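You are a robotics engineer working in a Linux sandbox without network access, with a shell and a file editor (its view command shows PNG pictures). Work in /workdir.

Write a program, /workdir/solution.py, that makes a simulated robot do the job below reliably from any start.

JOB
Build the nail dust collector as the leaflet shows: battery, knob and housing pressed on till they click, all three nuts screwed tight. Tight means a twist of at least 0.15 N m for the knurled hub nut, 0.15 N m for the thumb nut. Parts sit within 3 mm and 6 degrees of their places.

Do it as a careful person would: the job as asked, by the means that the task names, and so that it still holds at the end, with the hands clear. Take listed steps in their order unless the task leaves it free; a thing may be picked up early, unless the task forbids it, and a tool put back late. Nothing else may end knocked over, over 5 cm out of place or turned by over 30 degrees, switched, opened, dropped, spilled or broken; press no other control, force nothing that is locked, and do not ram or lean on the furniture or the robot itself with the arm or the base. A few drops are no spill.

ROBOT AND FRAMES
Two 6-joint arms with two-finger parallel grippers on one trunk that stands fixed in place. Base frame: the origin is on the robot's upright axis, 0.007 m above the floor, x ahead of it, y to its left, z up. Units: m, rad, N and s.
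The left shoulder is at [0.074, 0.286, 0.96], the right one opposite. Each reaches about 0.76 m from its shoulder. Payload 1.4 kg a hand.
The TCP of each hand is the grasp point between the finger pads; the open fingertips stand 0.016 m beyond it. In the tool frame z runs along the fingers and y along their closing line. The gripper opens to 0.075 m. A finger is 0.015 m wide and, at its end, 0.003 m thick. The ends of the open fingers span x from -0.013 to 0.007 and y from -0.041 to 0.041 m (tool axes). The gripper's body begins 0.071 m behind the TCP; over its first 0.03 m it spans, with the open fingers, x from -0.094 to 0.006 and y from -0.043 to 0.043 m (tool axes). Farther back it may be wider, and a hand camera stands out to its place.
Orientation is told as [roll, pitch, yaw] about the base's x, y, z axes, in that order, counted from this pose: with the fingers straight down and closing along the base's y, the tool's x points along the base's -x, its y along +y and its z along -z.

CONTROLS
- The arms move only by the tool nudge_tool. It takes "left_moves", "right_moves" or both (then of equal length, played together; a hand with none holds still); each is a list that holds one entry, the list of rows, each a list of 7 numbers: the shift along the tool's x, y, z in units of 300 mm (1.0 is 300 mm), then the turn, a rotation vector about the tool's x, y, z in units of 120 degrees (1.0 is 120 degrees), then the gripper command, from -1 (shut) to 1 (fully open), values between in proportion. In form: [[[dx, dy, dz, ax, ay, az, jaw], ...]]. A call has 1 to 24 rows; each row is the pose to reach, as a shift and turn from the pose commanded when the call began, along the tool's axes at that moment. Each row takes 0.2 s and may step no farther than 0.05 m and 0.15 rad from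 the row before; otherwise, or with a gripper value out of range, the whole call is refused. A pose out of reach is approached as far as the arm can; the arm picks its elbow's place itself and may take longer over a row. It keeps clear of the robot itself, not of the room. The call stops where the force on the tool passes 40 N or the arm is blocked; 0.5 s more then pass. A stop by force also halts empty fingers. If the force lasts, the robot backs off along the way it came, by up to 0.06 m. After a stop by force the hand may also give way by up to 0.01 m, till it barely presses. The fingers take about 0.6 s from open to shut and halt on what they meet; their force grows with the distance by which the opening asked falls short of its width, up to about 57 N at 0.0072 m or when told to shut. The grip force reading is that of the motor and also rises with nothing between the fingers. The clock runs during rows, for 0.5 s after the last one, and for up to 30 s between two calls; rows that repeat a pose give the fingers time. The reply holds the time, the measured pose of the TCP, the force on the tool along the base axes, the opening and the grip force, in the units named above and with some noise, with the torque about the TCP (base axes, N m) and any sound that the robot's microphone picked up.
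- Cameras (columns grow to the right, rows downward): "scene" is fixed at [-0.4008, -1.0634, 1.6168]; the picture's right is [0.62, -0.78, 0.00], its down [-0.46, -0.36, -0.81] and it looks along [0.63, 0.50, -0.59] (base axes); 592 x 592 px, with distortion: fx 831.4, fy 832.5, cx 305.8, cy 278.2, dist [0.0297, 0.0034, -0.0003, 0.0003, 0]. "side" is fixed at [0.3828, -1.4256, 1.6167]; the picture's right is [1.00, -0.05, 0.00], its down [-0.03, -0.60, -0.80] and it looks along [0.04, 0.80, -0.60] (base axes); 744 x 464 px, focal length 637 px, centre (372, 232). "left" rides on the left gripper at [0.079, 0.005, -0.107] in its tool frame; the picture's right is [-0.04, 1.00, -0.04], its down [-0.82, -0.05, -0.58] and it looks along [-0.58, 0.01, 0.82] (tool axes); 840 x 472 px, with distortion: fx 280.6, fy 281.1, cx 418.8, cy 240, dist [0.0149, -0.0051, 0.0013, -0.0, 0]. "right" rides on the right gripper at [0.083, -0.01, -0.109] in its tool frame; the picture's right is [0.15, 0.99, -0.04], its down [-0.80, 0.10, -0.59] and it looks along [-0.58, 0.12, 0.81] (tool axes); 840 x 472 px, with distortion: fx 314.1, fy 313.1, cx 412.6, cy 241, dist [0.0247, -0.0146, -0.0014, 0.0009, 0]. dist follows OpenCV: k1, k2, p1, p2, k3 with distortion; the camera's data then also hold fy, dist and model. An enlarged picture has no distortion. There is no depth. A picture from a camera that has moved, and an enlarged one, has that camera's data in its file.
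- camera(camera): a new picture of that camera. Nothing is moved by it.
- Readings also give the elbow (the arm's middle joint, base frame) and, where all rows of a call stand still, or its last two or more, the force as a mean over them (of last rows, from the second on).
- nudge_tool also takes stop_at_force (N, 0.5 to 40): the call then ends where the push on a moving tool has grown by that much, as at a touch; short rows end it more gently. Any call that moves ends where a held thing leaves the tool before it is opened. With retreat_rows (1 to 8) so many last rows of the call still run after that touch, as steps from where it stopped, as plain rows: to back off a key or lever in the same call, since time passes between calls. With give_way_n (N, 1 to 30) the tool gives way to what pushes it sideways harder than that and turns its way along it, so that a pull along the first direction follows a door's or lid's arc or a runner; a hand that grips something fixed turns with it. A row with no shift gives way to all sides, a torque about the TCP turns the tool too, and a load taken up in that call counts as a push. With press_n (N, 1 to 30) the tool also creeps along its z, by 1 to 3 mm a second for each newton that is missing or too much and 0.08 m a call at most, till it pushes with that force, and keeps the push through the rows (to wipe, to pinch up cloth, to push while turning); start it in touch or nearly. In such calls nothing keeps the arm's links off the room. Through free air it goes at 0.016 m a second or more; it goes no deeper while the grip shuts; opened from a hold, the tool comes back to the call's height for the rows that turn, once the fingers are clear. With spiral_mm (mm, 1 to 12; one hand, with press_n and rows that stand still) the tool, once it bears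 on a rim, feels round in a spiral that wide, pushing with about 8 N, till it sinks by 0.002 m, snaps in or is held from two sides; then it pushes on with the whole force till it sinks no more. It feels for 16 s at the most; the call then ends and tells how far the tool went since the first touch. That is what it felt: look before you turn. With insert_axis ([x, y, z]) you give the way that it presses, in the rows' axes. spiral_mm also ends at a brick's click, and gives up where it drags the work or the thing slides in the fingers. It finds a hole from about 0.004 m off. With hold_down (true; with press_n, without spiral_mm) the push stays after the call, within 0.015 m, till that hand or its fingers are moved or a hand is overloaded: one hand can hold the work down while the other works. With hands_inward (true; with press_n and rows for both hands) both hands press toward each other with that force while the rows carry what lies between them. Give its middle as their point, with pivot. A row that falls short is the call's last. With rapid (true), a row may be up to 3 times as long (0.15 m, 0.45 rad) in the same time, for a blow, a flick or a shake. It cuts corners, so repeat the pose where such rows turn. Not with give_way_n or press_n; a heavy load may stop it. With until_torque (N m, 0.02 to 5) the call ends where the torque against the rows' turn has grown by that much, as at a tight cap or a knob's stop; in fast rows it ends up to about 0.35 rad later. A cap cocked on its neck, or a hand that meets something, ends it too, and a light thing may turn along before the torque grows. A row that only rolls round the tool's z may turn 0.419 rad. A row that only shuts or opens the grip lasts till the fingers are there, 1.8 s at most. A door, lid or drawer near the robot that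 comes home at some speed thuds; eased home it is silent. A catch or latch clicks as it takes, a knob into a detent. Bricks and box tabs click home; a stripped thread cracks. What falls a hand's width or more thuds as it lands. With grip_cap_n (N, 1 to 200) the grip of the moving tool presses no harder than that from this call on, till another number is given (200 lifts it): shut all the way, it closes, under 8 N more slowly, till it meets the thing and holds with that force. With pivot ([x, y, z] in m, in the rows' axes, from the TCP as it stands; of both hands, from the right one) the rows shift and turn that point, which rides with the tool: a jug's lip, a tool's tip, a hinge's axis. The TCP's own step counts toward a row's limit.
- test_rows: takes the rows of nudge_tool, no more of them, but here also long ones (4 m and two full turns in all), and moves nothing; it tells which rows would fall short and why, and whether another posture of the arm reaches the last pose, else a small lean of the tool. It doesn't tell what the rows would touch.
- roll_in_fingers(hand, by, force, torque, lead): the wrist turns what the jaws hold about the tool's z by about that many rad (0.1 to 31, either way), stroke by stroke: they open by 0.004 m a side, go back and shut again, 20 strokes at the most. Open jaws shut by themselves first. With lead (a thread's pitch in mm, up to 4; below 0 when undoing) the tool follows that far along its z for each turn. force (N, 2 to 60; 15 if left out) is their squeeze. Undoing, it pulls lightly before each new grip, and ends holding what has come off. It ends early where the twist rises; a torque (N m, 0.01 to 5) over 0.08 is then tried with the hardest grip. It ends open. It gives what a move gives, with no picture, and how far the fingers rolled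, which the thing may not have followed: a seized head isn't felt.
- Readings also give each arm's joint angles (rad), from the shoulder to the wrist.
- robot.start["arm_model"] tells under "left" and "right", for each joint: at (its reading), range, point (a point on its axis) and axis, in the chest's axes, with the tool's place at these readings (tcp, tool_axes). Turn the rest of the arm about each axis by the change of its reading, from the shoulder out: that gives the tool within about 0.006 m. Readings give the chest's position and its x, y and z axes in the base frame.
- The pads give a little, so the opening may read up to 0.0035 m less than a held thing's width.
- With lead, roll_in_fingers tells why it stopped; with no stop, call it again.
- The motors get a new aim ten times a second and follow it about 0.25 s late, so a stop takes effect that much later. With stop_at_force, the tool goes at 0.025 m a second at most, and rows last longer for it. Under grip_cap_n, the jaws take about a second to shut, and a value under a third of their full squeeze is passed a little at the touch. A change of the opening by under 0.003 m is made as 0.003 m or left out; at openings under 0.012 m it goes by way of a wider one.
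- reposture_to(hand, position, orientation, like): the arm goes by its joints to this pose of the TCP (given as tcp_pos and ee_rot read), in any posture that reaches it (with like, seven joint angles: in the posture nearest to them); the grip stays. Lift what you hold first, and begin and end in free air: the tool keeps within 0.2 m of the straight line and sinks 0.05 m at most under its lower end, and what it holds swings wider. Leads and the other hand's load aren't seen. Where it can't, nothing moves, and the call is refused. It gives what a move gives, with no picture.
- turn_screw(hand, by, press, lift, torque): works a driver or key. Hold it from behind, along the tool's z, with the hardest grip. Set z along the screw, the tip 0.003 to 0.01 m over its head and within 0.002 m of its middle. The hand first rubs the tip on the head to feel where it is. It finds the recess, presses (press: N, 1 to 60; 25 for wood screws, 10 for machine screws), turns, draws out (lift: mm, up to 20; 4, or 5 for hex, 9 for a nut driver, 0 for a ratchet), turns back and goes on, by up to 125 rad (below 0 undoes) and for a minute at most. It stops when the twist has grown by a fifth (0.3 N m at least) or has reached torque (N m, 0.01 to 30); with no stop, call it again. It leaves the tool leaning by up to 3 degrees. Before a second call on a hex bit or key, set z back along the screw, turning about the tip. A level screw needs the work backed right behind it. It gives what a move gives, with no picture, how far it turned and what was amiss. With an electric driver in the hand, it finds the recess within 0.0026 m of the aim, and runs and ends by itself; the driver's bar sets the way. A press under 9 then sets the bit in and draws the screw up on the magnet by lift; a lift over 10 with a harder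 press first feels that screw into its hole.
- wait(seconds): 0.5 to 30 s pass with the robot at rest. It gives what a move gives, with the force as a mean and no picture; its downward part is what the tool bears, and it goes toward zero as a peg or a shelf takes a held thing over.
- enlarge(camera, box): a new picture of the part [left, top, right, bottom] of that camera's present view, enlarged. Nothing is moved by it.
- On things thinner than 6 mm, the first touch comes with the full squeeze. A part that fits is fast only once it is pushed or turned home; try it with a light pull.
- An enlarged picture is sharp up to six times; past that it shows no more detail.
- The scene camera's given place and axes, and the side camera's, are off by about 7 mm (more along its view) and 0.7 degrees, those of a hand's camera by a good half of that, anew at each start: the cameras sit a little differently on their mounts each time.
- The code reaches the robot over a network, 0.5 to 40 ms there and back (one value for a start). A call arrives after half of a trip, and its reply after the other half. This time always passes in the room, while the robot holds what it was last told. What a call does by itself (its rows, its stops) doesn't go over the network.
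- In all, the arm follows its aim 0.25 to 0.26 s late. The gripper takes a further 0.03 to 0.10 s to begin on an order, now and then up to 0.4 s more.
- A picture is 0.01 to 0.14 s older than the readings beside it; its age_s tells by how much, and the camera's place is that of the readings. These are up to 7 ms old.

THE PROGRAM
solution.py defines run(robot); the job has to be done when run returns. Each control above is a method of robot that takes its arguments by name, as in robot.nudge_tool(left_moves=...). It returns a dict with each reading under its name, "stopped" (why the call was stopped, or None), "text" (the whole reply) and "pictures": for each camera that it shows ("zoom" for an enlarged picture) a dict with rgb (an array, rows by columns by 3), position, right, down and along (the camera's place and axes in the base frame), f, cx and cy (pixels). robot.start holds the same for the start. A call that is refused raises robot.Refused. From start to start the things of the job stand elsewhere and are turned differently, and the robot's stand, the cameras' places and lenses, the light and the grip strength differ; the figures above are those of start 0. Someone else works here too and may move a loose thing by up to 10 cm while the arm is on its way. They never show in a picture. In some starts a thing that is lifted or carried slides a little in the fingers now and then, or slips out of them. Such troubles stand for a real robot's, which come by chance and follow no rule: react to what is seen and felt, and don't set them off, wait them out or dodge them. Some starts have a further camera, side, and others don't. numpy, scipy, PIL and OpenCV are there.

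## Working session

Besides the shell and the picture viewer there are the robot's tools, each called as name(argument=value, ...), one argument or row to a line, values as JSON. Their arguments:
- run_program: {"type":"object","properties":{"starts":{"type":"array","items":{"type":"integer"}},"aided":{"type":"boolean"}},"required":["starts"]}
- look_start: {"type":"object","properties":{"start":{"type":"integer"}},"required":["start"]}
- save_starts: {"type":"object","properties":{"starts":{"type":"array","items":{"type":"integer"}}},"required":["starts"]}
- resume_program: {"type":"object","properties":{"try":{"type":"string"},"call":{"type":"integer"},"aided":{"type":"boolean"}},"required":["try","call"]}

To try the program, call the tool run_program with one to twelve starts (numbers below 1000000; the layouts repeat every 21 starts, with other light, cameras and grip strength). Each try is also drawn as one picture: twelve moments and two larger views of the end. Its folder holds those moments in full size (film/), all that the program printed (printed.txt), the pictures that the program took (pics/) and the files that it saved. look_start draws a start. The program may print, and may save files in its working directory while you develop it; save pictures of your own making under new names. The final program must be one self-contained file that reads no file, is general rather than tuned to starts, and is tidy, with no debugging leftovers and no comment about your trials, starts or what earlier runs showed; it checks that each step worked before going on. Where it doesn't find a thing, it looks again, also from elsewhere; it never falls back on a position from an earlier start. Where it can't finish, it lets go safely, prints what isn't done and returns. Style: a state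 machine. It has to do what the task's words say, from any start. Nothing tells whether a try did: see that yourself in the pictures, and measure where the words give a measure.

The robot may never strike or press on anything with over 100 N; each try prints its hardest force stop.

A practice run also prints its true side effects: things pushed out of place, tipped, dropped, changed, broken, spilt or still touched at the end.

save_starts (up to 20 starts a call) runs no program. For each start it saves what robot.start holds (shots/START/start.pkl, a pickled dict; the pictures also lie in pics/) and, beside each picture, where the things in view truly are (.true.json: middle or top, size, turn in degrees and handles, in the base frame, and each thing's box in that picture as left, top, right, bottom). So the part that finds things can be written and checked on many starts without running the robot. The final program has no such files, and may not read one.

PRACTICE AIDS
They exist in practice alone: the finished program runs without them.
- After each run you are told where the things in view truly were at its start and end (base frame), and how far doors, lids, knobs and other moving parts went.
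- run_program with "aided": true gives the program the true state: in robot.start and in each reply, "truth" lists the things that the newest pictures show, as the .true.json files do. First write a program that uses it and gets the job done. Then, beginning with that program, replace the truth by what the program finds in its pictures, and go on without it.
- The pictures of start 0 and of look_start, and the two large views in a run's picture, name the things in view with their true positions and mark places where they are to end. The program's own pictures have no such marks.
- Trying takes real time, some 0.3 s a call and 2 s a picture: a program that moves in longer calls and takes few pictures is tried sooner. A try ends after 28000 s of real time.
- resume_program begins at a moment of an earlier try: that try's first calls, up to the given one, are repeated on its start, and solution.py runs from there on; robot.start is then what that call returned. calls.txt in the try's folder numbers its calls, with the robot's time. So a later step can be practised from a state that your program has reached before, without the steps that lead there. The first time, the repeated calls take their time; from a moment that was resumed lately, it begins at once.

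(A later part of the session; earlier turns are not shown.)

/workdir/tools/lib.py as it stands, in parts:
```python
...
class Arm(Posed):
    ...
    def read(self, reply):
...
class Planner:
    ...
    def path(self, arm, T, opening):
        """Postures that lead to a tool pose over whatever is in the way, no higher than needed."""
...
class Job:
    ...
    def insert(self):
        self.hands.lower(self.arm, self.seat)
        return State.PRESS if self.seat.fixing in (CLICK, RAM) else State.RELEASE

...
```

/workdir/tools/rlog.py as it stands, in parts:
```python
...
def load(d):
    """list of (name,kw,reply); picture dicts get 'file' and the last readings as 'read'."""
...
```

View /tmp/m.png

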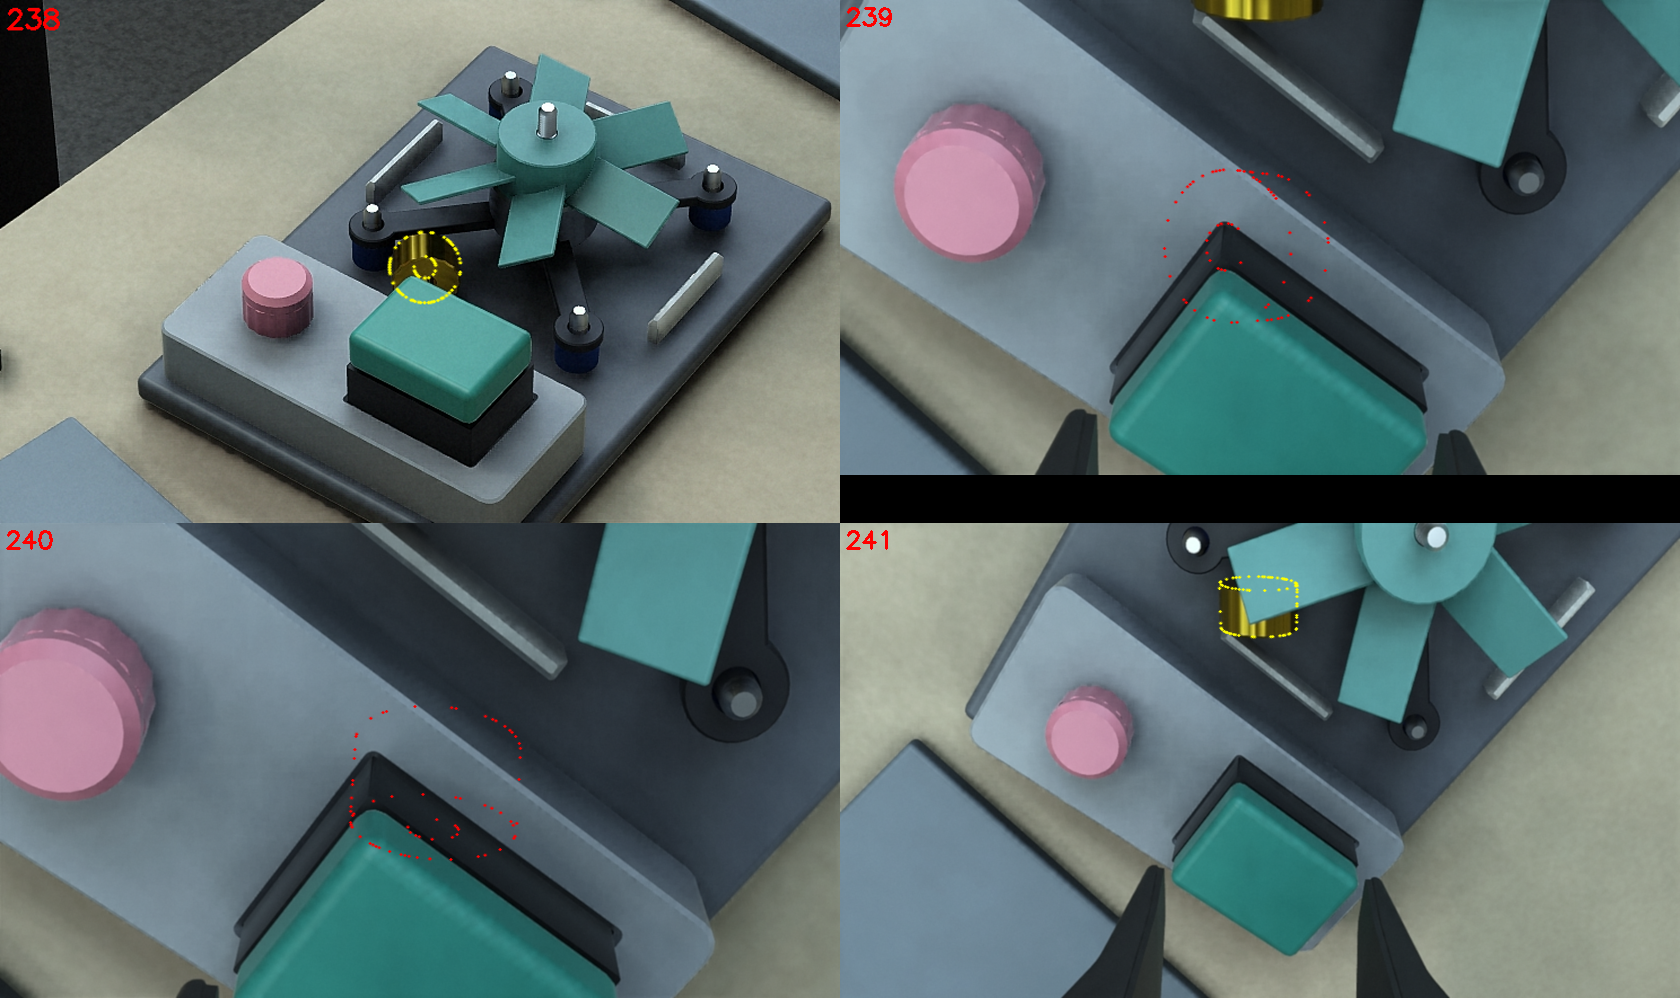

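```bash
cd /workdir && cat tools/rp.py; cat lg; ./lg 026_238 262 276; ./lg 026_246 210 236
```

```text
"""rp.py RUN_START last_call [solution]: replays and draws the believed world to /tmp/m.png; importable"""
import sys,os; sys.path.insert(0,'/workdir/tools')
import replay,cv2,top,numpy as np
def go(name,last,sol=None):
    r,s=name.split('_'); d=f'{r}_start{s}'
    return replay.run(os.path.abspath(sol or f'/workdir/runs/{d}/solution.py'),d,last)
if __name__=='__main__':
    S=go(sys.argv[1],int(sys.argv[2]),*sys.argv[3:]); J=S.JOB; w=J.world
    cv2.imwrite('/tmp/m.png',top.top(w,[J.move.thing.body(J.move.goal)] if J.move.arm else []))
    for b in w.boards: print(b.T[:3,3]*1e3,b.half*2,S.heading(b.T[:3,0])/S.DEG)
    print([(t['centre'],t['size'],t['yaw']) for t in S.REC.start.get('truth') or [] if 'board' in t['name']])
def upgrade(m):
    """puts the present src's functions and methods into a replayed module"""
    import ast,glob
    src=''.join(open(f).read() for f in sorted(glob.glob('/workdir/src/*.py')))
    for n in ast.parse(src).body:
        if isinstance(n,ast.FunctionDef) and n.name not in('run','hand_shape'): exec(compile(ast.Module([n],[]),'new','exec'),m.__dict__)
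        if isinstance(n,ast.ClassDef) and hasattr(m,n.name):
            for f in n.body:
                if isinstance(f,ast.FunctionDef) and 'super()' not in ast.unparse(f):
                    d={}; exec(compile(ast.Module([f],[]),'new','exec'),m.__dict__,d); setattr(getattr(m,n.name),f.name,d[f.name])
def view(m,name,call):
    import rlog
    r,s=name.split('_'); p=rlog.load(f'{r}_start{s}')[call][2]['pictures']['zoom']; return m.View(dict(p,rgb=cv2.imread(p['file'])[...,::-1]))
#!/usr/bin/env python3
"""lg RUN_START first last [regex]: log lines of these calls"""
import sys,re
r,s=sys.argv[1].split('_'); a,b=int(sys.argv[2]),int(sys.argv[3]); pat=sys.argv[4] if len(sys.argv)>4 else ''
for l in open(f'/workdir/runs/{r}_start{s}/my.txt'):
    m=re.match(r'\[(\d+) (p\d+) \d+s\]',l)
    if m and a<=int(m[1])<=b and re.search(pat,l):
        l=l[m.end():]; l=re.sub(r' M \[.*?\]','',l) if 'M' not in pat else l
        print(m[1],m[2],re.sub(r'\s+',' ',l.replace(',','')).replace('[ ','[').replace(' ]',']')[:150])
262 p119  sight r chassis ok 0.81 sh 0.26 su 0 [-0.2 0. -0.1 -0.2 -0.6 -0.1] err [-2. -0.2 -2.7] tilt 0/0 
262 p119  sight r damper ok 0.77 sh 0.86 su 2 [-0.3 0.2 -0.5 -3.1 -41.6 0.2] err [-1.3 -0.1 -1.8] tilt 3/0 
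262 p119  fit [0.1 0.2 0.5 13.5 -39.3 -0.] lag [0.3 0.6 2.4] F [0.6 0.1 -0.5] 
262 p119  STATE check damper 
262 p119  STATE choose damper scale 0.930 cpu 45 real 414 
262 p119  STATE approach damper damper left cost 6.6 [385. 105.] r 0.32 tilt 21 w 13 
263 p119  mv r 17 F [0.3 0.2 0.5] w 74.6 0.1 z 1.0438 
264 p119  mv l 11 F [0.2 0.5 0.6] w 29.1 0.1 z 0.8152 
265 p120  exam left damper ok 0.92 sh 1.00 [359.1 196.2 738.9] err [6.5 4.2 1.8] tilt 0/0 
266 p120  mv l 10 F [-0.1 -1.4 -0.8] w 74.6 0.2 z 1.0322 
267 p120  mv r 18 F [-0.6 -0.5 0.7] w 29.4 0.1 z 0.9129 
268 p120  mv r 9 F [1.7 4.4 0.4] w 29.4 0.0 z 0.7929 
269 p121  sight r damper ok 0.91 sh 1.00 su 2 [1.5 4.5 -1.6 -27.1 14.7 -32.2] err [3.1 4.4 2.] tilt 1/0 
270 p121  mv r 3 F [-1.7 -1.6 -0.2] w 29.4 0.0 z 0.792 
271 p122  sight r damper ok 0.91 sh 1.00 su 0 [0.5 1.2 0.2 -8.7 6. -19.4] err [2.4 4.9 1.8] tilt 1/0 
271 p122  STATE grasp damper 
272 p122  mv r 5 F [-2.8 -5.1 6.4] w 29.4 0.0 z 0.7686 
273 p123  sight r damper ok 0.88 sh 1.00 su 1 [1.5 0.2 0.5 4.5 2.3 11.4] err [2.3 4.6 1.5] tilt 1/0 
274 p123  mv r 3 F [-2.5 -3.0 16.3] w 29.4 0.1 z 0.7669 
274 p123  SETBACK grasp the hand did not get to the damper 
274 p123  STATE recover damper 
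275 p123  mv r 0 F [-2.6 -3.2 16.1] w 29.4 0.0 z 0.7669 
276 p123  mv r 3 F [0.5 1.2 5.9] w 29.4 0.2 z 0.7692 
210 p102  mv l 3 F [2.3 -1.4 -2.0] w 22.7 0.1 z 0.7951 
211 p102  mv l 1 F [1.5 -0.5 -0.2] w 22.7 0.0 z 0.796 
212 p103  sight l chassis ok 0.71 sh 0.31 su 0 [-0.5 -0.1 -0.1 0.1 -0.9 0.2] err [-1.6 -11.2 -0.8] tilt 0/0 
212 p103  sight l damper ok 0.83 sh 0.86 su 2 [-0.4 0.3 -0.1 -2.9 -29. 1.8] err [-1.1 -11.2 -1.1] tilt 2/0 
212 p103  fit [0.4 0.1 0.2 -9.6 -27.4 0.1] lag [-0.5 1.2 -2.9] F [1.5 -0.5 -0.2] 
212 p103  STATE check damper 
212 p103  STATE choose damper scale 0.969 cpu 43 real 378 
212 p103  STATE approach damper damper left cost 3.4 seat r 0.24 tilt 7 w 14 
213 p103  mv l 15 F [-0.5 -0.1 0.4] w 29.8 0.1 z 0.8214 
214 p104  exam left damper ok 0.93 sh 1.00 [292.7 252.1 739.5] err [1.8 -5.9 -0.6] tilt 0/0 
215 p104  mv l 8 F [-0.8 -0.5 0.7] w 29.8 0.0 z 0.7801 
216 p105  sight l damper ok 0.92 sh 1.00 su 0 [-0.8 -0.3 0.3 0. 2. 0.] err [2.5 -6.2 -0.8] tilt 0/0 
217 p105  mv l 11 F [0.1 0.2 1.1] w 29.8 0.2 z 0.7808 
218 p106  sight l damper ok 0.92 sh 1.00 su 0 [-0.7 -0.1 0.3 -0.1 7.1 0.9] err [3.4 -6.3 -0.9] tilt 0/0 
218 p106  STATE grasp damper 
219 p106  mv l 5 F [-1.1 -0.4 1.3] w 29.8 0.0 z 0.7641 
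219 p106  CALL nudge_tool | None {'left hand out of reach approached as far as the arm can': "row 3 (row 3: the arm would meet the robot's body; short by 0.011
220 p107  sight l damper ok 0.90 sh 1.00 su 2 [-0.1 -0.4 0. 2.3 7.7 3.7] err [3.7 -6.5 -1.] tilt 1/0 
221 p107  mv l 4 F [-1.0 1.0 0.7] w 29.8 0.1 z 0.7633 
221 p107  CALL nudge_tool | None {'left hand out of reach approached as far as the arm can': "row 1 (row 1: the arm would meet the robot's body; short by 0.006
221 p107  SETBACK grasp the hand did not get to the damper 
221 p107  STATE recover damper 
222 p107  mv r 0 F [0.4 -0.5 1.0] w 75.0 0.1 z 1.0437 
223 p107  mv l 6 F [0.2 0.2 -1.3] w 29.8 0.1 z 0.7877 
224 p107  mv l 3 F [-0.6 0.0 1.0] w 38.7 0.0 z 0.7876 
225 p107  mv l 9 F [-1.1 0.0 -0.4] w 38.7 0.1 z 0.8563 
225 p107  STATE choose damper scale 0.969 cpu 45 real 398 
225 p107  STATE approach damper damper left cost 6.8 seat r 0.24 tilt 13 w 14 
226 p107  mv l 6 F [-0.7 -0.1 0.4] w 29.8 0.0 z 0.8206 
227 p108  exam left damper ok 0.92 sh 1.00 [296.7 252.5 739.] err [2.3 -6.5 -0.9] tilt 0/0 
228 p108  mv l 12 F [-0.3 0.3 0.4] w 29.8 0.1 z 0.7818 
229 p109  sight l damper ok 0.91 sh 1.00 su 1 [-1.1 -0.4 0.4 -0.5 6.8 8.2] err [3.6 -6.3 -1.] tilt 0/0 
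230 p109  mv l 14 F [-0.6 0.2 1.4] w 29.8 0.1 z 0.778 
231 p110  sight l damper ok 0.92 sh 1.00 su 1 [0.5 -0.4 0.2 5.8 11.4 31.3] err [3.6 -6.7 -1.2] tilt 1/0 
231 p110  STATE grasp damper 
232 p110  mv l 5 F [0.1 -0.3 0.9] w 29.8 0.0 z 0.7615 
232 p110  CALL nudge_tool | None {'left hand out of reach approached as far as the arm can': "row 3 (row 3: the arm would meet the robot's body; short by 0.007
233 p111  sight l damper ok 0.91 sh 1.00 su 1 [-0.1 -0.4 -0.1 4.8 6.3 21.5] err [3.8 -7. -1.1] tilt 1/0 
234 p111  mv l 4 F [0.3 0.6 0.6] w 29.8 0.0 z 0.761 
234 p111  CALL nudge_tool | None {'left hand out of reach approached as far as the arm can': "row 1 (row 1: the arm would meet the robot's body; short by 0.004
234 p111  SETBACK grasp the hand did not get to the damper 
234 p111  STATE recover damper 
235 p111  mv r 0 F [1.1 -0.4 1.3] w 75.0 0.0 z 1.0437 
236 p111  mv l 5 F [0.1 -0.1 -1.4] w 29.8 0.0 z 0.7781 
```

```bash
cd /workdir && python tools/show.py 026_start238 3 560 120 122 123 ; cp /tmp/m.png /tmp/m1.png; grep -c "would meet" runs/02[2-6]*/my.txt | grep -v ":0"; python - <<'E'
import sys,glob; sys.path.insert(0,'/workdir/tools')
import rlog,numpy as np
for d in sorted(glob.glob('/workdir/runs/02[0-6]*')):
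    if 'would meet' not in open(d+'/my.txt').read(): continue
    for i,(n,kw,r) in enumerate(rlog.load(d)):
        for k,v in r.items():
            if 'out of reach' in k and 'meet' in v:
                h=k.split()[0]; print(d[-12:],i,h,r[h+'_tcp_pos'],r[h+'_ee_rot'],r[h+'_joint angles'],round(r['chest position'][2],3),v[6:75])
E
```

```text
runs/022_start178/my.txt:1
runs/026_start246/my.txt:4
020_start129 94 right [0.2199, -0.3818, 0.8672] [-0.037, -0.23, -0.196] [-0.435, -0.335, 0.0, 2.546, 0.698, 1.552, -0.232] 0.96  (row 11: the arm would meet the robot's body; short by 0.009 m and 0
020_start144 107 right [0.2001, -0.45, 0.8032] [-0.132, -0.948, -1.679] [-0.253, 0.101, 0.0, 2.719, 0.344, 2.525, 1.506] 0.96 (row 5: the arm would meet the robot's body; short by 0.004 m and 0.0
020_start144 109 right [0.1993, -0.4514, 0.797] [-0.111, -0.953, -1.696] [-0.258, 0.124, 0.0, 2.738, 0.284, 2.529, 1.499] 0.96 (row 1: the arm would meet the robot's body; short by 0.004 m and 0.0
020_start144 110 right [0.1994, -0.4514, 0.797] [-0.11, -0.953, -1.698] [-0.258, 0.124, 0.0, 2.738, 0.284, 2.529, 1.499] 0.96 (row 1: the arm would meet the robot's body; short by 0.003 m and 0.0
020_start144 116 right [0.1998, -0.4521, 0.7915] [-0.11, -0.953, -1.698] [-0.262, 0.157, 0.0, 2.744, 0.243, 2.529, 1.494] 0.96 (row 1: the arm would meet the robot's body; short by 0.003 m and 0.0
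020_start144 117 right [0.1998, -0.4521, 0.7915] [-0.11, -0.953, -1.7] [-0.262, 0.157, 0.0, 2.744, 0.243, 2.529, 1.494] 0.96 (row 1: the arm would meet the robot's body; short by 0.004 m and 0.0
020_start144 119 right [0.1998, -0.4521, 0.7915] [-0.11, -0.953, -1.7] [-0.262, 0.157, 0.0, 2.744, 0.243, 2.529, 1.494] 0.96 (row 1: the arm would meet the robot's body; short by 0.003 m and 0.0
020_start144 121 right [0.1998, -0.4521, 0.7915] [-0.11, -0.953, -1.7] [-0.262, 0.157, 0.0, 2.744, 0.243, 2.529, 1.494] 0.96 (row 1: the arm would meet the robot's body; short by 0.003 m and 0.0
020_start144 124 right [0.2002, -0.4525, 0.7905] [-0.108, -0.955, -1.7] [-0.264, 0.164, 0.0, 2.744, 0.232, 2.529, 1.491] 0.96 (row 1: the arm would meet the robot's body; short by 0.003 m and 0.0
020_start144 125 right [0.2002, -0.4525, 0.7905] [-0.108, -0.955, -1.7] [-0.264, 0.164, 0.0, 2.744, 0.232, 2.529, 1.491] 0.96 (row 1: the arm would meet the robot's body; short by 0.003 m and 0.0
020_start144 126 right [0.2002, -0.4525, 0.7905] [-0.108, -0.955, -1.7] [-0.264, 0.164, 0.0, 2.744, 0.232, 2.529, 1.491] 0.96 (row 1: the arm would meet the robot's body; short by 0.003 m and 0.0
020_start144 128 right [0.2002, -0.4525, 0.7905] [-0.108, -0.955, -1.7] [-0.264, 0.164, 0.0, 2.744, 0.232, 2.529, 1.491] 0.96 (row 1: the arm would meet the robot's body; short by 0.003 m and 0.0
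020_start144 129 right [0.2002, -0.4525, 0.7905] [-0.108, -0.955, -1.7] [-0.264, 0.164, 0.0, 2.744, 0.232, 2.529, 1.491] 0.96 (row 1: the arm would meet the robot's body; short by 0.003 m and 0.0
021_start162 216 left [0.2886, 0.2621, 0.7688] [0.039, -0.246, 0.012] [0.19, 0.201, 0.0, 2.567, 0.141, 1.658, 0.197] 0.96 (row 2: the arm would meet the robot's body; short by 0.007 m and 0.0
021_start162 218 left [0.2882, 0.2621, 0.7686] [0.039, -0.246, 0.012] [0.19, 0.201, 0.0, 2.567, 0.141, 1.658, 0.197] 0.96 (row 1: the arm would meet the robot's body; short by 0.009 m and 0.0
021_start162 238 left [0.2893, 0.2606, 0.7661] [0.032, -0.241, 0.011] [0.19, 0.216, 0.0, 2.56, 0.134, 1.648, 0.195] 0.96 (row 2: the arm would meet the robot's body; short by 0.004 m and 0.0
021_start162 240 left [0.2893, 0.2606, 0.7661] [0.032, -0.239, 0.01] [0.19, 0.216, 0.0, 2.56, 0.134, 1.648, 0.195] 0.96 (row 1: the arm would meet the robot's body; short by 0.008 m and 0.0
021_start162 260 left [0.2888, 0.2614, 0.7671] [0.035, -0.244, 0.009] [0.188, 0.209, 0.0, 2.566, 0.133, 1.651, 0.192] 0.96 (row 2: the arm would meet the robot's body; short by 0.004 m and 0.0
021_start162 262 left [0.2888, 0.2614, 0.7671] [0.035, -0.244, 0.009] [0.188, 0.209, 0.0, 2.566, 0.134, 1.651, 0.192] 0.96 (row 1: the arm would meet the robot's body; short by 0.009 m and 0.0
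021_start162 282 left [0.2888, 0.2613, 0.7671] [0.031, -0.241, 0.019] [0.187, 0.211, 0.0, 2.564, 0.136, 1.649, 0.201] 0.96 (row 2: the arm would meet the robot's body; short by 0.005 m and 0.0
021_start162 284 left [0.2888, 0.2613, 0.7671] [0.031, -0.241, 0.018] [0.187, 0.211, 0.0, 2.564, 0.138, 1.649, 0.199] 0.96 (row 1: the arm would meet the robot's body; short by 0.008 m and 0.0
021_start162 304 left [0.2889, 0.2612, 0.7663] [0.037, -0.241, 0.019] [0.192, 0.215, 0.0, 2.562, 0.134, 1.656, 0.206] 0.96 (row 2: the arm would meet the robot's body; short by 0.006 m and 0.0
021_start162 306 left [0.2887, 0.2613, 0.7663] [0.037, -0.241, 0.019] [0.192, 0.215, 0.0, 2.564, 0.136, 1.656, 0.206] 0.96 (row 1: the arm would meet the robot's body; short by 0.008 m and 0.0
022_start178 383 right [0.3189, 0.1968, 0.8414] [-0.016, -0.354, 1.018] [1.098, 1.223, 0.0, 0.457, 1.108, 1.614, 0.075] 0.96 (row 9: the arm would meet the other arm; short by 0.011 m and 0.017 
026_start246 219 left [0.2883, 0.2619, 0.7641] [0.04, -0.23, -0.003] [0.188, 0.229, 0.0, 2.557, 0.136, 1.653, 0.182] 0.96 (row 3: the arm would meet the robot's body; short by 0.011 m and 0.0
026_start246 221 left [0.2882, 0.262, 0.7633] [0.04, -0.229, -0.002] [0.188, 0.234, 0.0, 2.557, 0.134, 1.651, 0.182] 0.96 (row 1: the arm would meet the robot's body; short by 0.006 m and 0.0
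026_start246 232 left [0.2896, 0.2612, 0.7615] [0.04, -0.214, -0.017] [0.19, 0.255, 0.0, 2.539, 0.143, 1.648, 0.169] 0.96 (row 3: the arm would meet the robot's body; short by 0.007 m and 0.0
026_start246 234 left [0.2896, 0.2616, 0.761] [0.04, -0.214, -0.017] [0.188, 0.257, 0.0, 2.539, 0.141, 1.648, 0.168] 0.96 (row 1: the arm would meet the robot's body; short by 0.004 m and 0.0
```

View /tmp/m1.png

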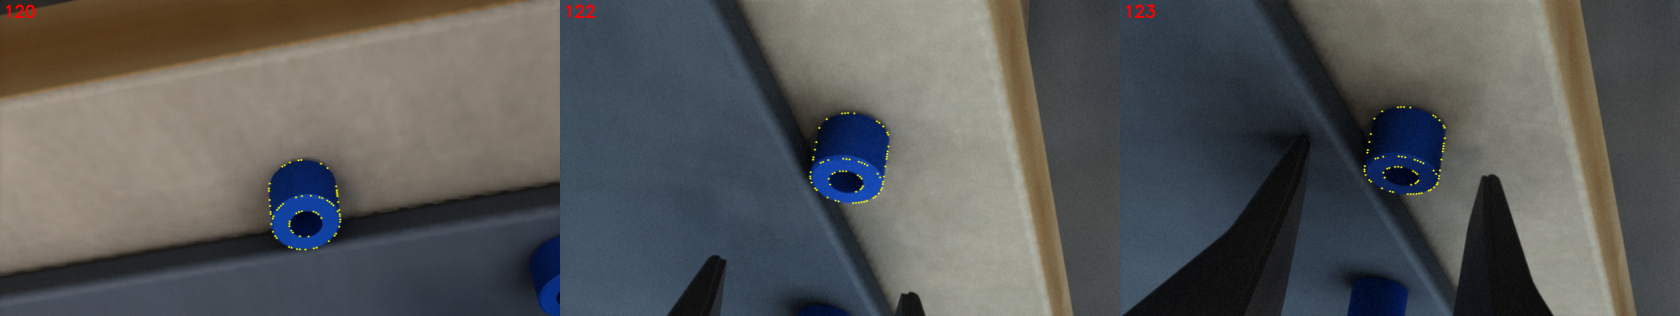

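```bash
cd /workdir && ./lg 026_234 112 124 | cut -c1-130; ./lg 026_234 276 298 'fit|STATE|SETB|held' | cut -c1-130;  ./lg 026_234 708 734 'STATE|SETB|exam|sight|held' | cut -c1-130; ./lg 026_247 706 722 | cut -c1-130; ./lg 026_294 905 909 'sight|STATE'| cut -c1-130; ./lg 026_273 726 735 | cut -c1-130
```

```text
112 p66  exam right battery ok 0.83 sh 0.99 [313.3 -269.2 767.9] err [-1.2 7.7 -1.5] tilt 88/90 
112 p66  STATE choose battery scale 0.945 cpu 39 real 241 
112 p66  STATE approach battery battery right cost 15.5 [294.1 -266.6] r 0.25 tilt 33 w 43 
113 p66  mv r 18 F [1.9 0.7 1.6] w 59.1 0.1 z 0.937 
114 p66  mv r 6 F [-1.3 -1.0 0.0] w 59.1 0.1 z 0.8585 
115 p67  exam right battery ok 0.78 sh 0.99 [310.9 -268.1 763.2] err [-2.4 6.5 -2.7] tilt 89/90 
116 p67  mv r 14 F [0.0 -0.5 1.3] w 59.1 0.1 z 0.8182 
117 p68  sight r battery ok 0.90 sh 0.98 su 1 [-1.1 0.2 -0.7 -5.7 2.6 -0.9] err [-1.5 6.6 -1.9] tilt 89/90 
118 p68  mv r 16 F [-0.5 -0.6 -0.3] w 59.1 0.1 z 0.8171 
119 p69  sight r battery ok 0.71 sh 0.99 su 1 [0.7 -0.9 0.3 3.8 -10.1 1.4] err [-1.5 5.8 -2.8] tilt 90/90 
119 p69  STATE grasp battery 
120 p69  mv r 7 F [0.0 0.7 1.8] w 59.1 0.1 z 0.7757 
121 p70  sight r battery ok 0.61 sh 0.98 su 1 [-0.1 -0.5 -0.2 2.2 -3.9 -0.] err [-1.6 5.5 -2.8] tilt 90/90 
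122 p70  mv r 3 F [-0.8 0.9 1.1] w 59.1 0.1 z 0.7723 
123 p70  mv r 1 F [-0.5 -0.4 1.1] w 56.6 52.9 z 0.772 
123 p70  SETBACK grasp the fingers missed the battery 
123 p70  STATE recover battery 
124 p70  mv r 0 F [-0.2 -0.1 0.5] w 56.6 52.2 z 0.772 
279 p126  STATE carry damper damper left cost 2.5 seat r 0.36 tilt 20 w 12 
281 p126  STATE insert damper 
282 p127  held damper ok 0.60/0.73 err [-4.6 11.6 -1.9] tilt 1/1 
282 p127  fit [-1.5 1.1 39.9 7.7 -7.3 -0.1] lag [1. 0. -0.6] F [-2. 2.3 -0.3] 
284 p128  held damper ok 0.58/0.73 err [-3.9 11.4 -2.4] tilt 1/1 
284 p128  fit [0.2 1. 23.4 6.7 -0.7 -0.1] lag [0.7 -0.7 0.1] F [-1.7 1.6 0.7] 
286 p129  held damper ok 0.57/0.73 err [-4. 11.7 -2.] tilt 1/1 
286 p129  fit [-0. 1.3 21.8 2.6 3.9 -0.] lag [0.5 -1.3 1.5] F [1.7 -1.6 0.3] 
288 p130  held damper ok 0.58/0.73 err [-4.8 11.4 -2.3] tilt 0/2 
288 p130  fit [2.4 -1. 25.5 -3.7 -3. 0.] lag [-0.9 0.1 -0.8] F [-2.4 1.5 0.2] 
290 p131  held damper ok 0.57/0.73 err [-4.6 11.1 -2.4] tilt 1/1 
290 p131  fit [-0.5 1.7 22.4 4.4 4.7 -0.] lag [-0. -1.7 2.2] F [2. -2.8 1.] 
292 p132  held damper ok 0.58/0.73 err [-4.1 11.3 -2.4] tilt 0/2 
292 p132  fit [2.3 -1. 28.3 -4.3 -4.9 0.] lag [-0.7 -0.5 -0.1] F [-1.8 2.1 0.] 
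294 p133  held damper ok 0.59/0.73 err [-5.3 11.1 -2.5] tilt 1/1 
294 p133  fit [-0.8 1.9 25.3 3.4 2.4 -0.] lag [0.4 -1.5 2.] F [2.1 -3. -0.5] 
296 p134  held damper ok 0.60/0.73 err [-4.4 11.2 -2.5] tilt 0/2 
296 p134  fit [2.2 -2. 33.3 -6.8 -7.3 0.] lag [-0.8 -0. -1.1] F [-2.2 1.8 0.6] 
297 p134  SETBACK insert the damper could not be lined up 
297 p134  STATE recover damper 
708 p263  CALL nudge_tool | stopped in row 7 (right hand): the held thing left the tool; the commanded pose is now the measured on
708 p263  SETBACK carry the right arm was stopped: stopped in row 7 (right hand): the held thing left the tool; the commanded pose
708 p263  STATE recover filter 
712 p263  STATE search filter 
717 p268  exam right filter NO 0.42 sh 0.16 [535.8 -42.4 752.3] 
718 p269  exam right filter NO 0.41 sh 0.47 [454.9 -62. 795.8] 
719 p270  exam left filter ok 0.85 sh 0.80 [364.3 -71.2 717.6] err [-6.8 10.1 -1.9] tilt 0/0 
719 p270  STATE choose filter scale 0.948 cpu 157 real 1628 
719 p270  STATE approach filter filter right cost 1.5 seat r 0.39 tilt 14 w 3 
721 p271  exam right filter ok 0.87 sh 0.71 [356.2 -52.9 750.1] err [-4.2 11.6 0.6] tilt 0/0 
723 p272  sight r filter ok 0.85 sh 0.67 su 1 [0.6 -0.4 1.1 -1.8 3.4 1.6] err [-4.3 11.3 -0.5] tilt 1/0 
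723 p272  STATE grasp filter 
725 p273  sight r filter ok 0.84 sh 0.64 su 0 [-0.1 0.3 0. -1.3 -1.5 0.6] err [-4.3 11.4 -0.5] tilt 1/0 
729 p274  sight r filter ok 0.87 sh 0.62 su 0 [0.2 0. 0.2 2.6 3.4 1.4] err [-4.4 11. -0.8] tilt 1/1 
729 p274  STATE carry filter filter right cost 1.0 seat r 0.39 tilt 13 w 2 
729 p274  SETBACK carry the right arm has no clear path 
729 p274  STATE recover filter 
732 p274  STATE choose filter scale 0.948 cpu 159 real 1649 
732 p274  STATE carry filter filter right cost 1.0 seat r 0.39 tilt 13 w 2 
733 p274  STATE insert filter 
734 p275  sight r housing ok 0.83 sh 0.28 su 1 [1.4 1.6 -0.2 -3.3 1.7 -3.9] err [-4.4 12.4 -2.4] tilt 1/0 
734 p275  sight r chassis ok 0.81 sh 0.11 su 1 [0. -0.1 -0. -0.8 0.3 0.6] err [-4.6 12.8 -3.3] tilt 0/0 
734 p275  held filter ok 0.85/0.87 err [-3.5 12.5 -3.1] tilt 1/0 
706 p267  mv r 5 F [1.7 0.2 -0.5] w 10.8 50.3 z 0.8465 
707 p268  sight r housing ok 0.77 sh 0.10 su 1 [0. 0.4 0.1 -0.8 -0.2 0.9] err [2.6 -3.2 -1.3] tilt 0/0 
707 p268  sight r chassis NO 0.84 sh 0.04 su 0 [0. 0. 0. 0. 0. 0.] err [3.1 -3.9 -2.3] tilt 0/0 
707 p268  sight r grille NO 0.73 sh 0.70 su 0 [0. 0. 0. 0. 0. 0.] err [2.4 -3.3 -2.4] tilt 0/1 
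707 p268  held grille ok 0.73/0.82 err [2.4 -3.3 -2.4] tilt 0/1 
707 p268  fit [-0.2 0.9 0.9 0.3 3.7 1.8] lag [0.5 -0.4 0.4] F [1.7 0.2 -0.5] 
707 p268  STATE release grille 
708 p268  mv r 3 F [0.1 -0.5 -0.9] w 20.8 0.0 z 0.8464 
709 p268  mv r 4 F [-0.3 0.0 -1.5] w 20.8 0.1 z 0.8695 
710 p268  mv r 1 F [0.7 0.1 -1.2] w 20.8 0.1 z 0.8695 
711 p269  sight r housing NO 0.64 sh 0.03 su 0 [0. 0. 0. 0. 0. 0.] err [2.6 -3.2 -1.3] tilt 0/0 
711 p269  sight r chassis NO 0.87 sh 0.03 su 0 [0. 0. 0. 0. 0. 0.] err [3.1 -3.9 -2.3] tilt 0/0 
711 p269  sight r grille ok 0.72 sh 0.78 su 1 [0.1 1.4 0.5 1.8 -5. -1.5] err [2.6 -3.6 -2.2] tilt 0/0 
712 p270  sight r housing NO 0.65 sh 0.04 su 0 [0. 0. 0. 0. 0. 0.] err [2.6 -2.9 -1.2] tilt 0/0 
712 p270  sight r chassis NO 0.86 sh 0.04 su 0 [0. 0. 0. 0. 0. 0.] err [3.1 -3.6 -2.3] tilt 0/0 
712 p270  sight r grille ok 0.75 sh 0.78 su 0 [-0. 0. -0.2 1.1 -0.6 -0.8] err [2.4 -3.4 -2.2] tilt 0/0 
712 p270  SETBACK release the chassis is not where it was expected 
712 p270  STATE recover grille 
713 p270  mv r 0 F [0.2 -0.4 -0.6] w 20.8 0.2 z 0.8695 
714 p270  mv r 2 F [2.2 0.2 -0.5] w 20.8 0.0 z 0.8679 
715 p270  mv r 3 F [3.0 0.1 -0.4] w 29.8 0.0 z 0.8681 
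716 p270  mv r 9 F [-2.4 -0.6 -1.6] w 29.8 0.1 z 0.9382 
716 p270  STATE search grille 
721 p275  exam scene chassis ok 0.62 sh 0.25 [511.3 -302.2 816.7] err [3.1 -4.3 -1.3] tilt 0/0 
721 p275  STATE choose grille scale 0.986 cpu 125 real 1620 
721 p275  STATE approach grille grille right cost 0.1 seat r 0.44 tilt 7 w 12 
722 p275  mv r 4 F [-2.9 -0.4 -0.7] w 26.8 0.1 z 0.9201 
907 p345  sight r housing NO 0.77 sh 0.04 su 0 [0. 0. 0. 0. 0. 0.] err [18.8 -1.9 -6.8] tilt 0/0 
907 p345  sight r chassis NO 0.85 sh 0.02 su 0 [0. 0. 0. 0. 0. 0.] err [18.9 -2. -7.9] tilt 0/0 
907 p345  sight r grille ok 0.76 sh 0.78 su 0 [-0.7 0.5 0.4 0.3 -0.1 -0.3] err [18.3 -2.7 -7.6] tilt 0/0 
908 p346  sight r housing NO 0.69 sh 0.06 su 0 [0. 0. 0. 0. 0. 0.] err [19. -1.8 -6.8] tilt 0/0 
908 p346  sight r chassis NO 0.81 sh 0.03 su 0 [0. 0. 0. 0. 0. 0.] err [19.1 -2. -7.9] tilt 0/0 
908 p346  sight r grille ok 0.72 sh 0.78 su 0 [-0. 0. 0.1 0.4 1.4 -0.] err [18.6 -2.7 -7.6] tilt 0/0 
908 p346  STATE recover grille 
726 p259  mv r 1 F [-0.1 0.4 -0.5] w 66.9 0.0 z 0.7821 
727 p260  sight r grille ok 0.79 sh 0.81 su 0 [-0.3 0.1 -0.4 -5.4 -1.5 3.1] err [13.9 9.7 -1.3] tilt 1/0 
727 p260  STATE choose filter scale 0.969 cpu 102 real 1652 
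727 p260  STATE approach filter filter right cost 2.2 seat r 0.56 tilt 21 w 3 
728 p260  mv r 17 F [2.8 -1.5 -0.7] w 19.0 0.1 z 0.8372 
729 p261  exam right filter ok 0.80 sh 0.72 [570.5 -533.9 748.8] err [17.4 7.6 -2.3] tilt 0/0 
730 p261  mv r 14 F [2.9 0.1 -1.1] w 19.0 0.2 z 0.8026 
731 p262  sight r filter ok 0.72 sh 0.67 su 2 [-3.7 0.1 -0.4 -2.9 -5. 5.1] err [16.8 5. -1.6] tilt 0/0 
731 p262  STATE grasp filter 
732 p262  mv r 6 F [0.3 0.3 0.2] w 19.0 0.1 z 0.7738 
733 p263  sight r filter ok 0.70 sh 0.64 su 0 [-0.3 -0.1 -0. -0.2 -0.8 0.7] err [16.7 4.9 -1.5] tilt 0/0 
734 p263  mv r 3 F [5.4 -2.8 2.3] w 19.0 0.1 z 0.769 
735 p263  mv r 1 F [-0.1 0.4 0.8] w 0.0 42.8 z 0.7689 
735 p263  SETBACK grasp the fingers missed the filter 
735 p263  STATE recover filter 
```

```bash
cd /workdir && ./lg 026_273 736 752 'STATE|sight|exam|mv' | cut -c1-130; python tools/show.py 026_start273 3 600 261 263 264; grep -h -A8 "STATE grasp filter" runs/02[456]*/my.txt | grep "mv . 1 " | sed 's/.* w //' | cut -d' ' -f1 | sort -n | tr '\n' ' '
```

```text
736 p263  mv r 0 F [0.6 -0.5 -0.4] w 0.0 42.3 z 0.7689 
737 p263  mv r 2 F [-2.3 1.6 0.0] w 0.0 43.0 z 0.7686 
738 p263  mv r 3 F [-2.2 1.0 -0.1] w 9.9 0.1 z 0.7685 
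739 p263  mv r 9 F [-2.2 1.0 -0.7] w 9.9 0.1 z 0.837 
739 p263  STATE choose filter scale 0.969 cpu 103 real 1672 
739 p263  STATE approach filter filter right cost 1.8 seat r 0.55 tilt 7 w 3 
740 p263  mv r 18 F [-4.1 1.8 0.6] w 19.0 0.1 z 0.8471 
741 p263  mv r 8 F [2.5 -1.1 -0.4] w 19.0 0.0 z 0.8426 
742 p264  exam right filter ok 0.85 sh 0.68 [561.7 -534.1 751.5] err [14. 9. -1.1] tilt 0/0 
743 p264  mv r 14 F [6.2 -2.2 -0.3] w 19.0 0.1 z 0.8048 
744 p265  sight r filter ok 0.91 sh 0.69 su 2 [-1.5 -0.6 -1.8 0.7 -5.5 -2.6] err [14.3 8.7 0.4] tilt 0/0 
744 p265  STATE grasp filter 
745 p265  mv r 6 F [3.5 -1.2 -0.4] w 19.0 0.1 z 0.7739 
746 p266  sight r filter ok 0.89 sh 0.65 su 9 [-1.4 -2.3 1.3 1.9 -2.4 2.3] err [15.4 7.3 -0.5] tilt 0/0 
747 p266  mv r 3 F [-3.3 1.1 -0.6] w 19.0 0.1 z 0.7724 
748 p267  sight r filter ok 0.90 sh 0.66 su 1 [1.1 -0.8 0.5 -0.4 2.6 2.3] err [15.4 7.1 -0.6] tilt 0/0 
749 p267  mv r 3 F [5.5 -1.6 2.7] w 19.0 0.0 z 0.7702 
750 p267  mv r 1 F [-3.3 0.7 0.2] w 1.9 57.5 z 0.7703 
751 p267  mv r 3 F [-1.9 1.6 -0.4] w 1.9 56.7 z 0.7981 
752 p268  sight r filter ok 0.89 sh 0.63 su 0 [0.4 -0. -0.2 0.4 1.7 0.1] err [14. 7.9 0.4] tilt 0/0 
752 p268  STATE carry filter filter right cost 1.2 seat r 0.55 tilt 14 w 2 
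0.0 1.7 1.7 1.7 1.8 1.8 1.8 1.8 1.8 1.9 1.9 1.9 1.9 1.9 1.9 1.9 1.9 1.9 1.9 1.9 1.9 2.0 2.0 2.0 2.0 2.0 2.0 2.1 2.1 2.1 2.2 28.7 28.8 29.4 29.4 31.3 
```

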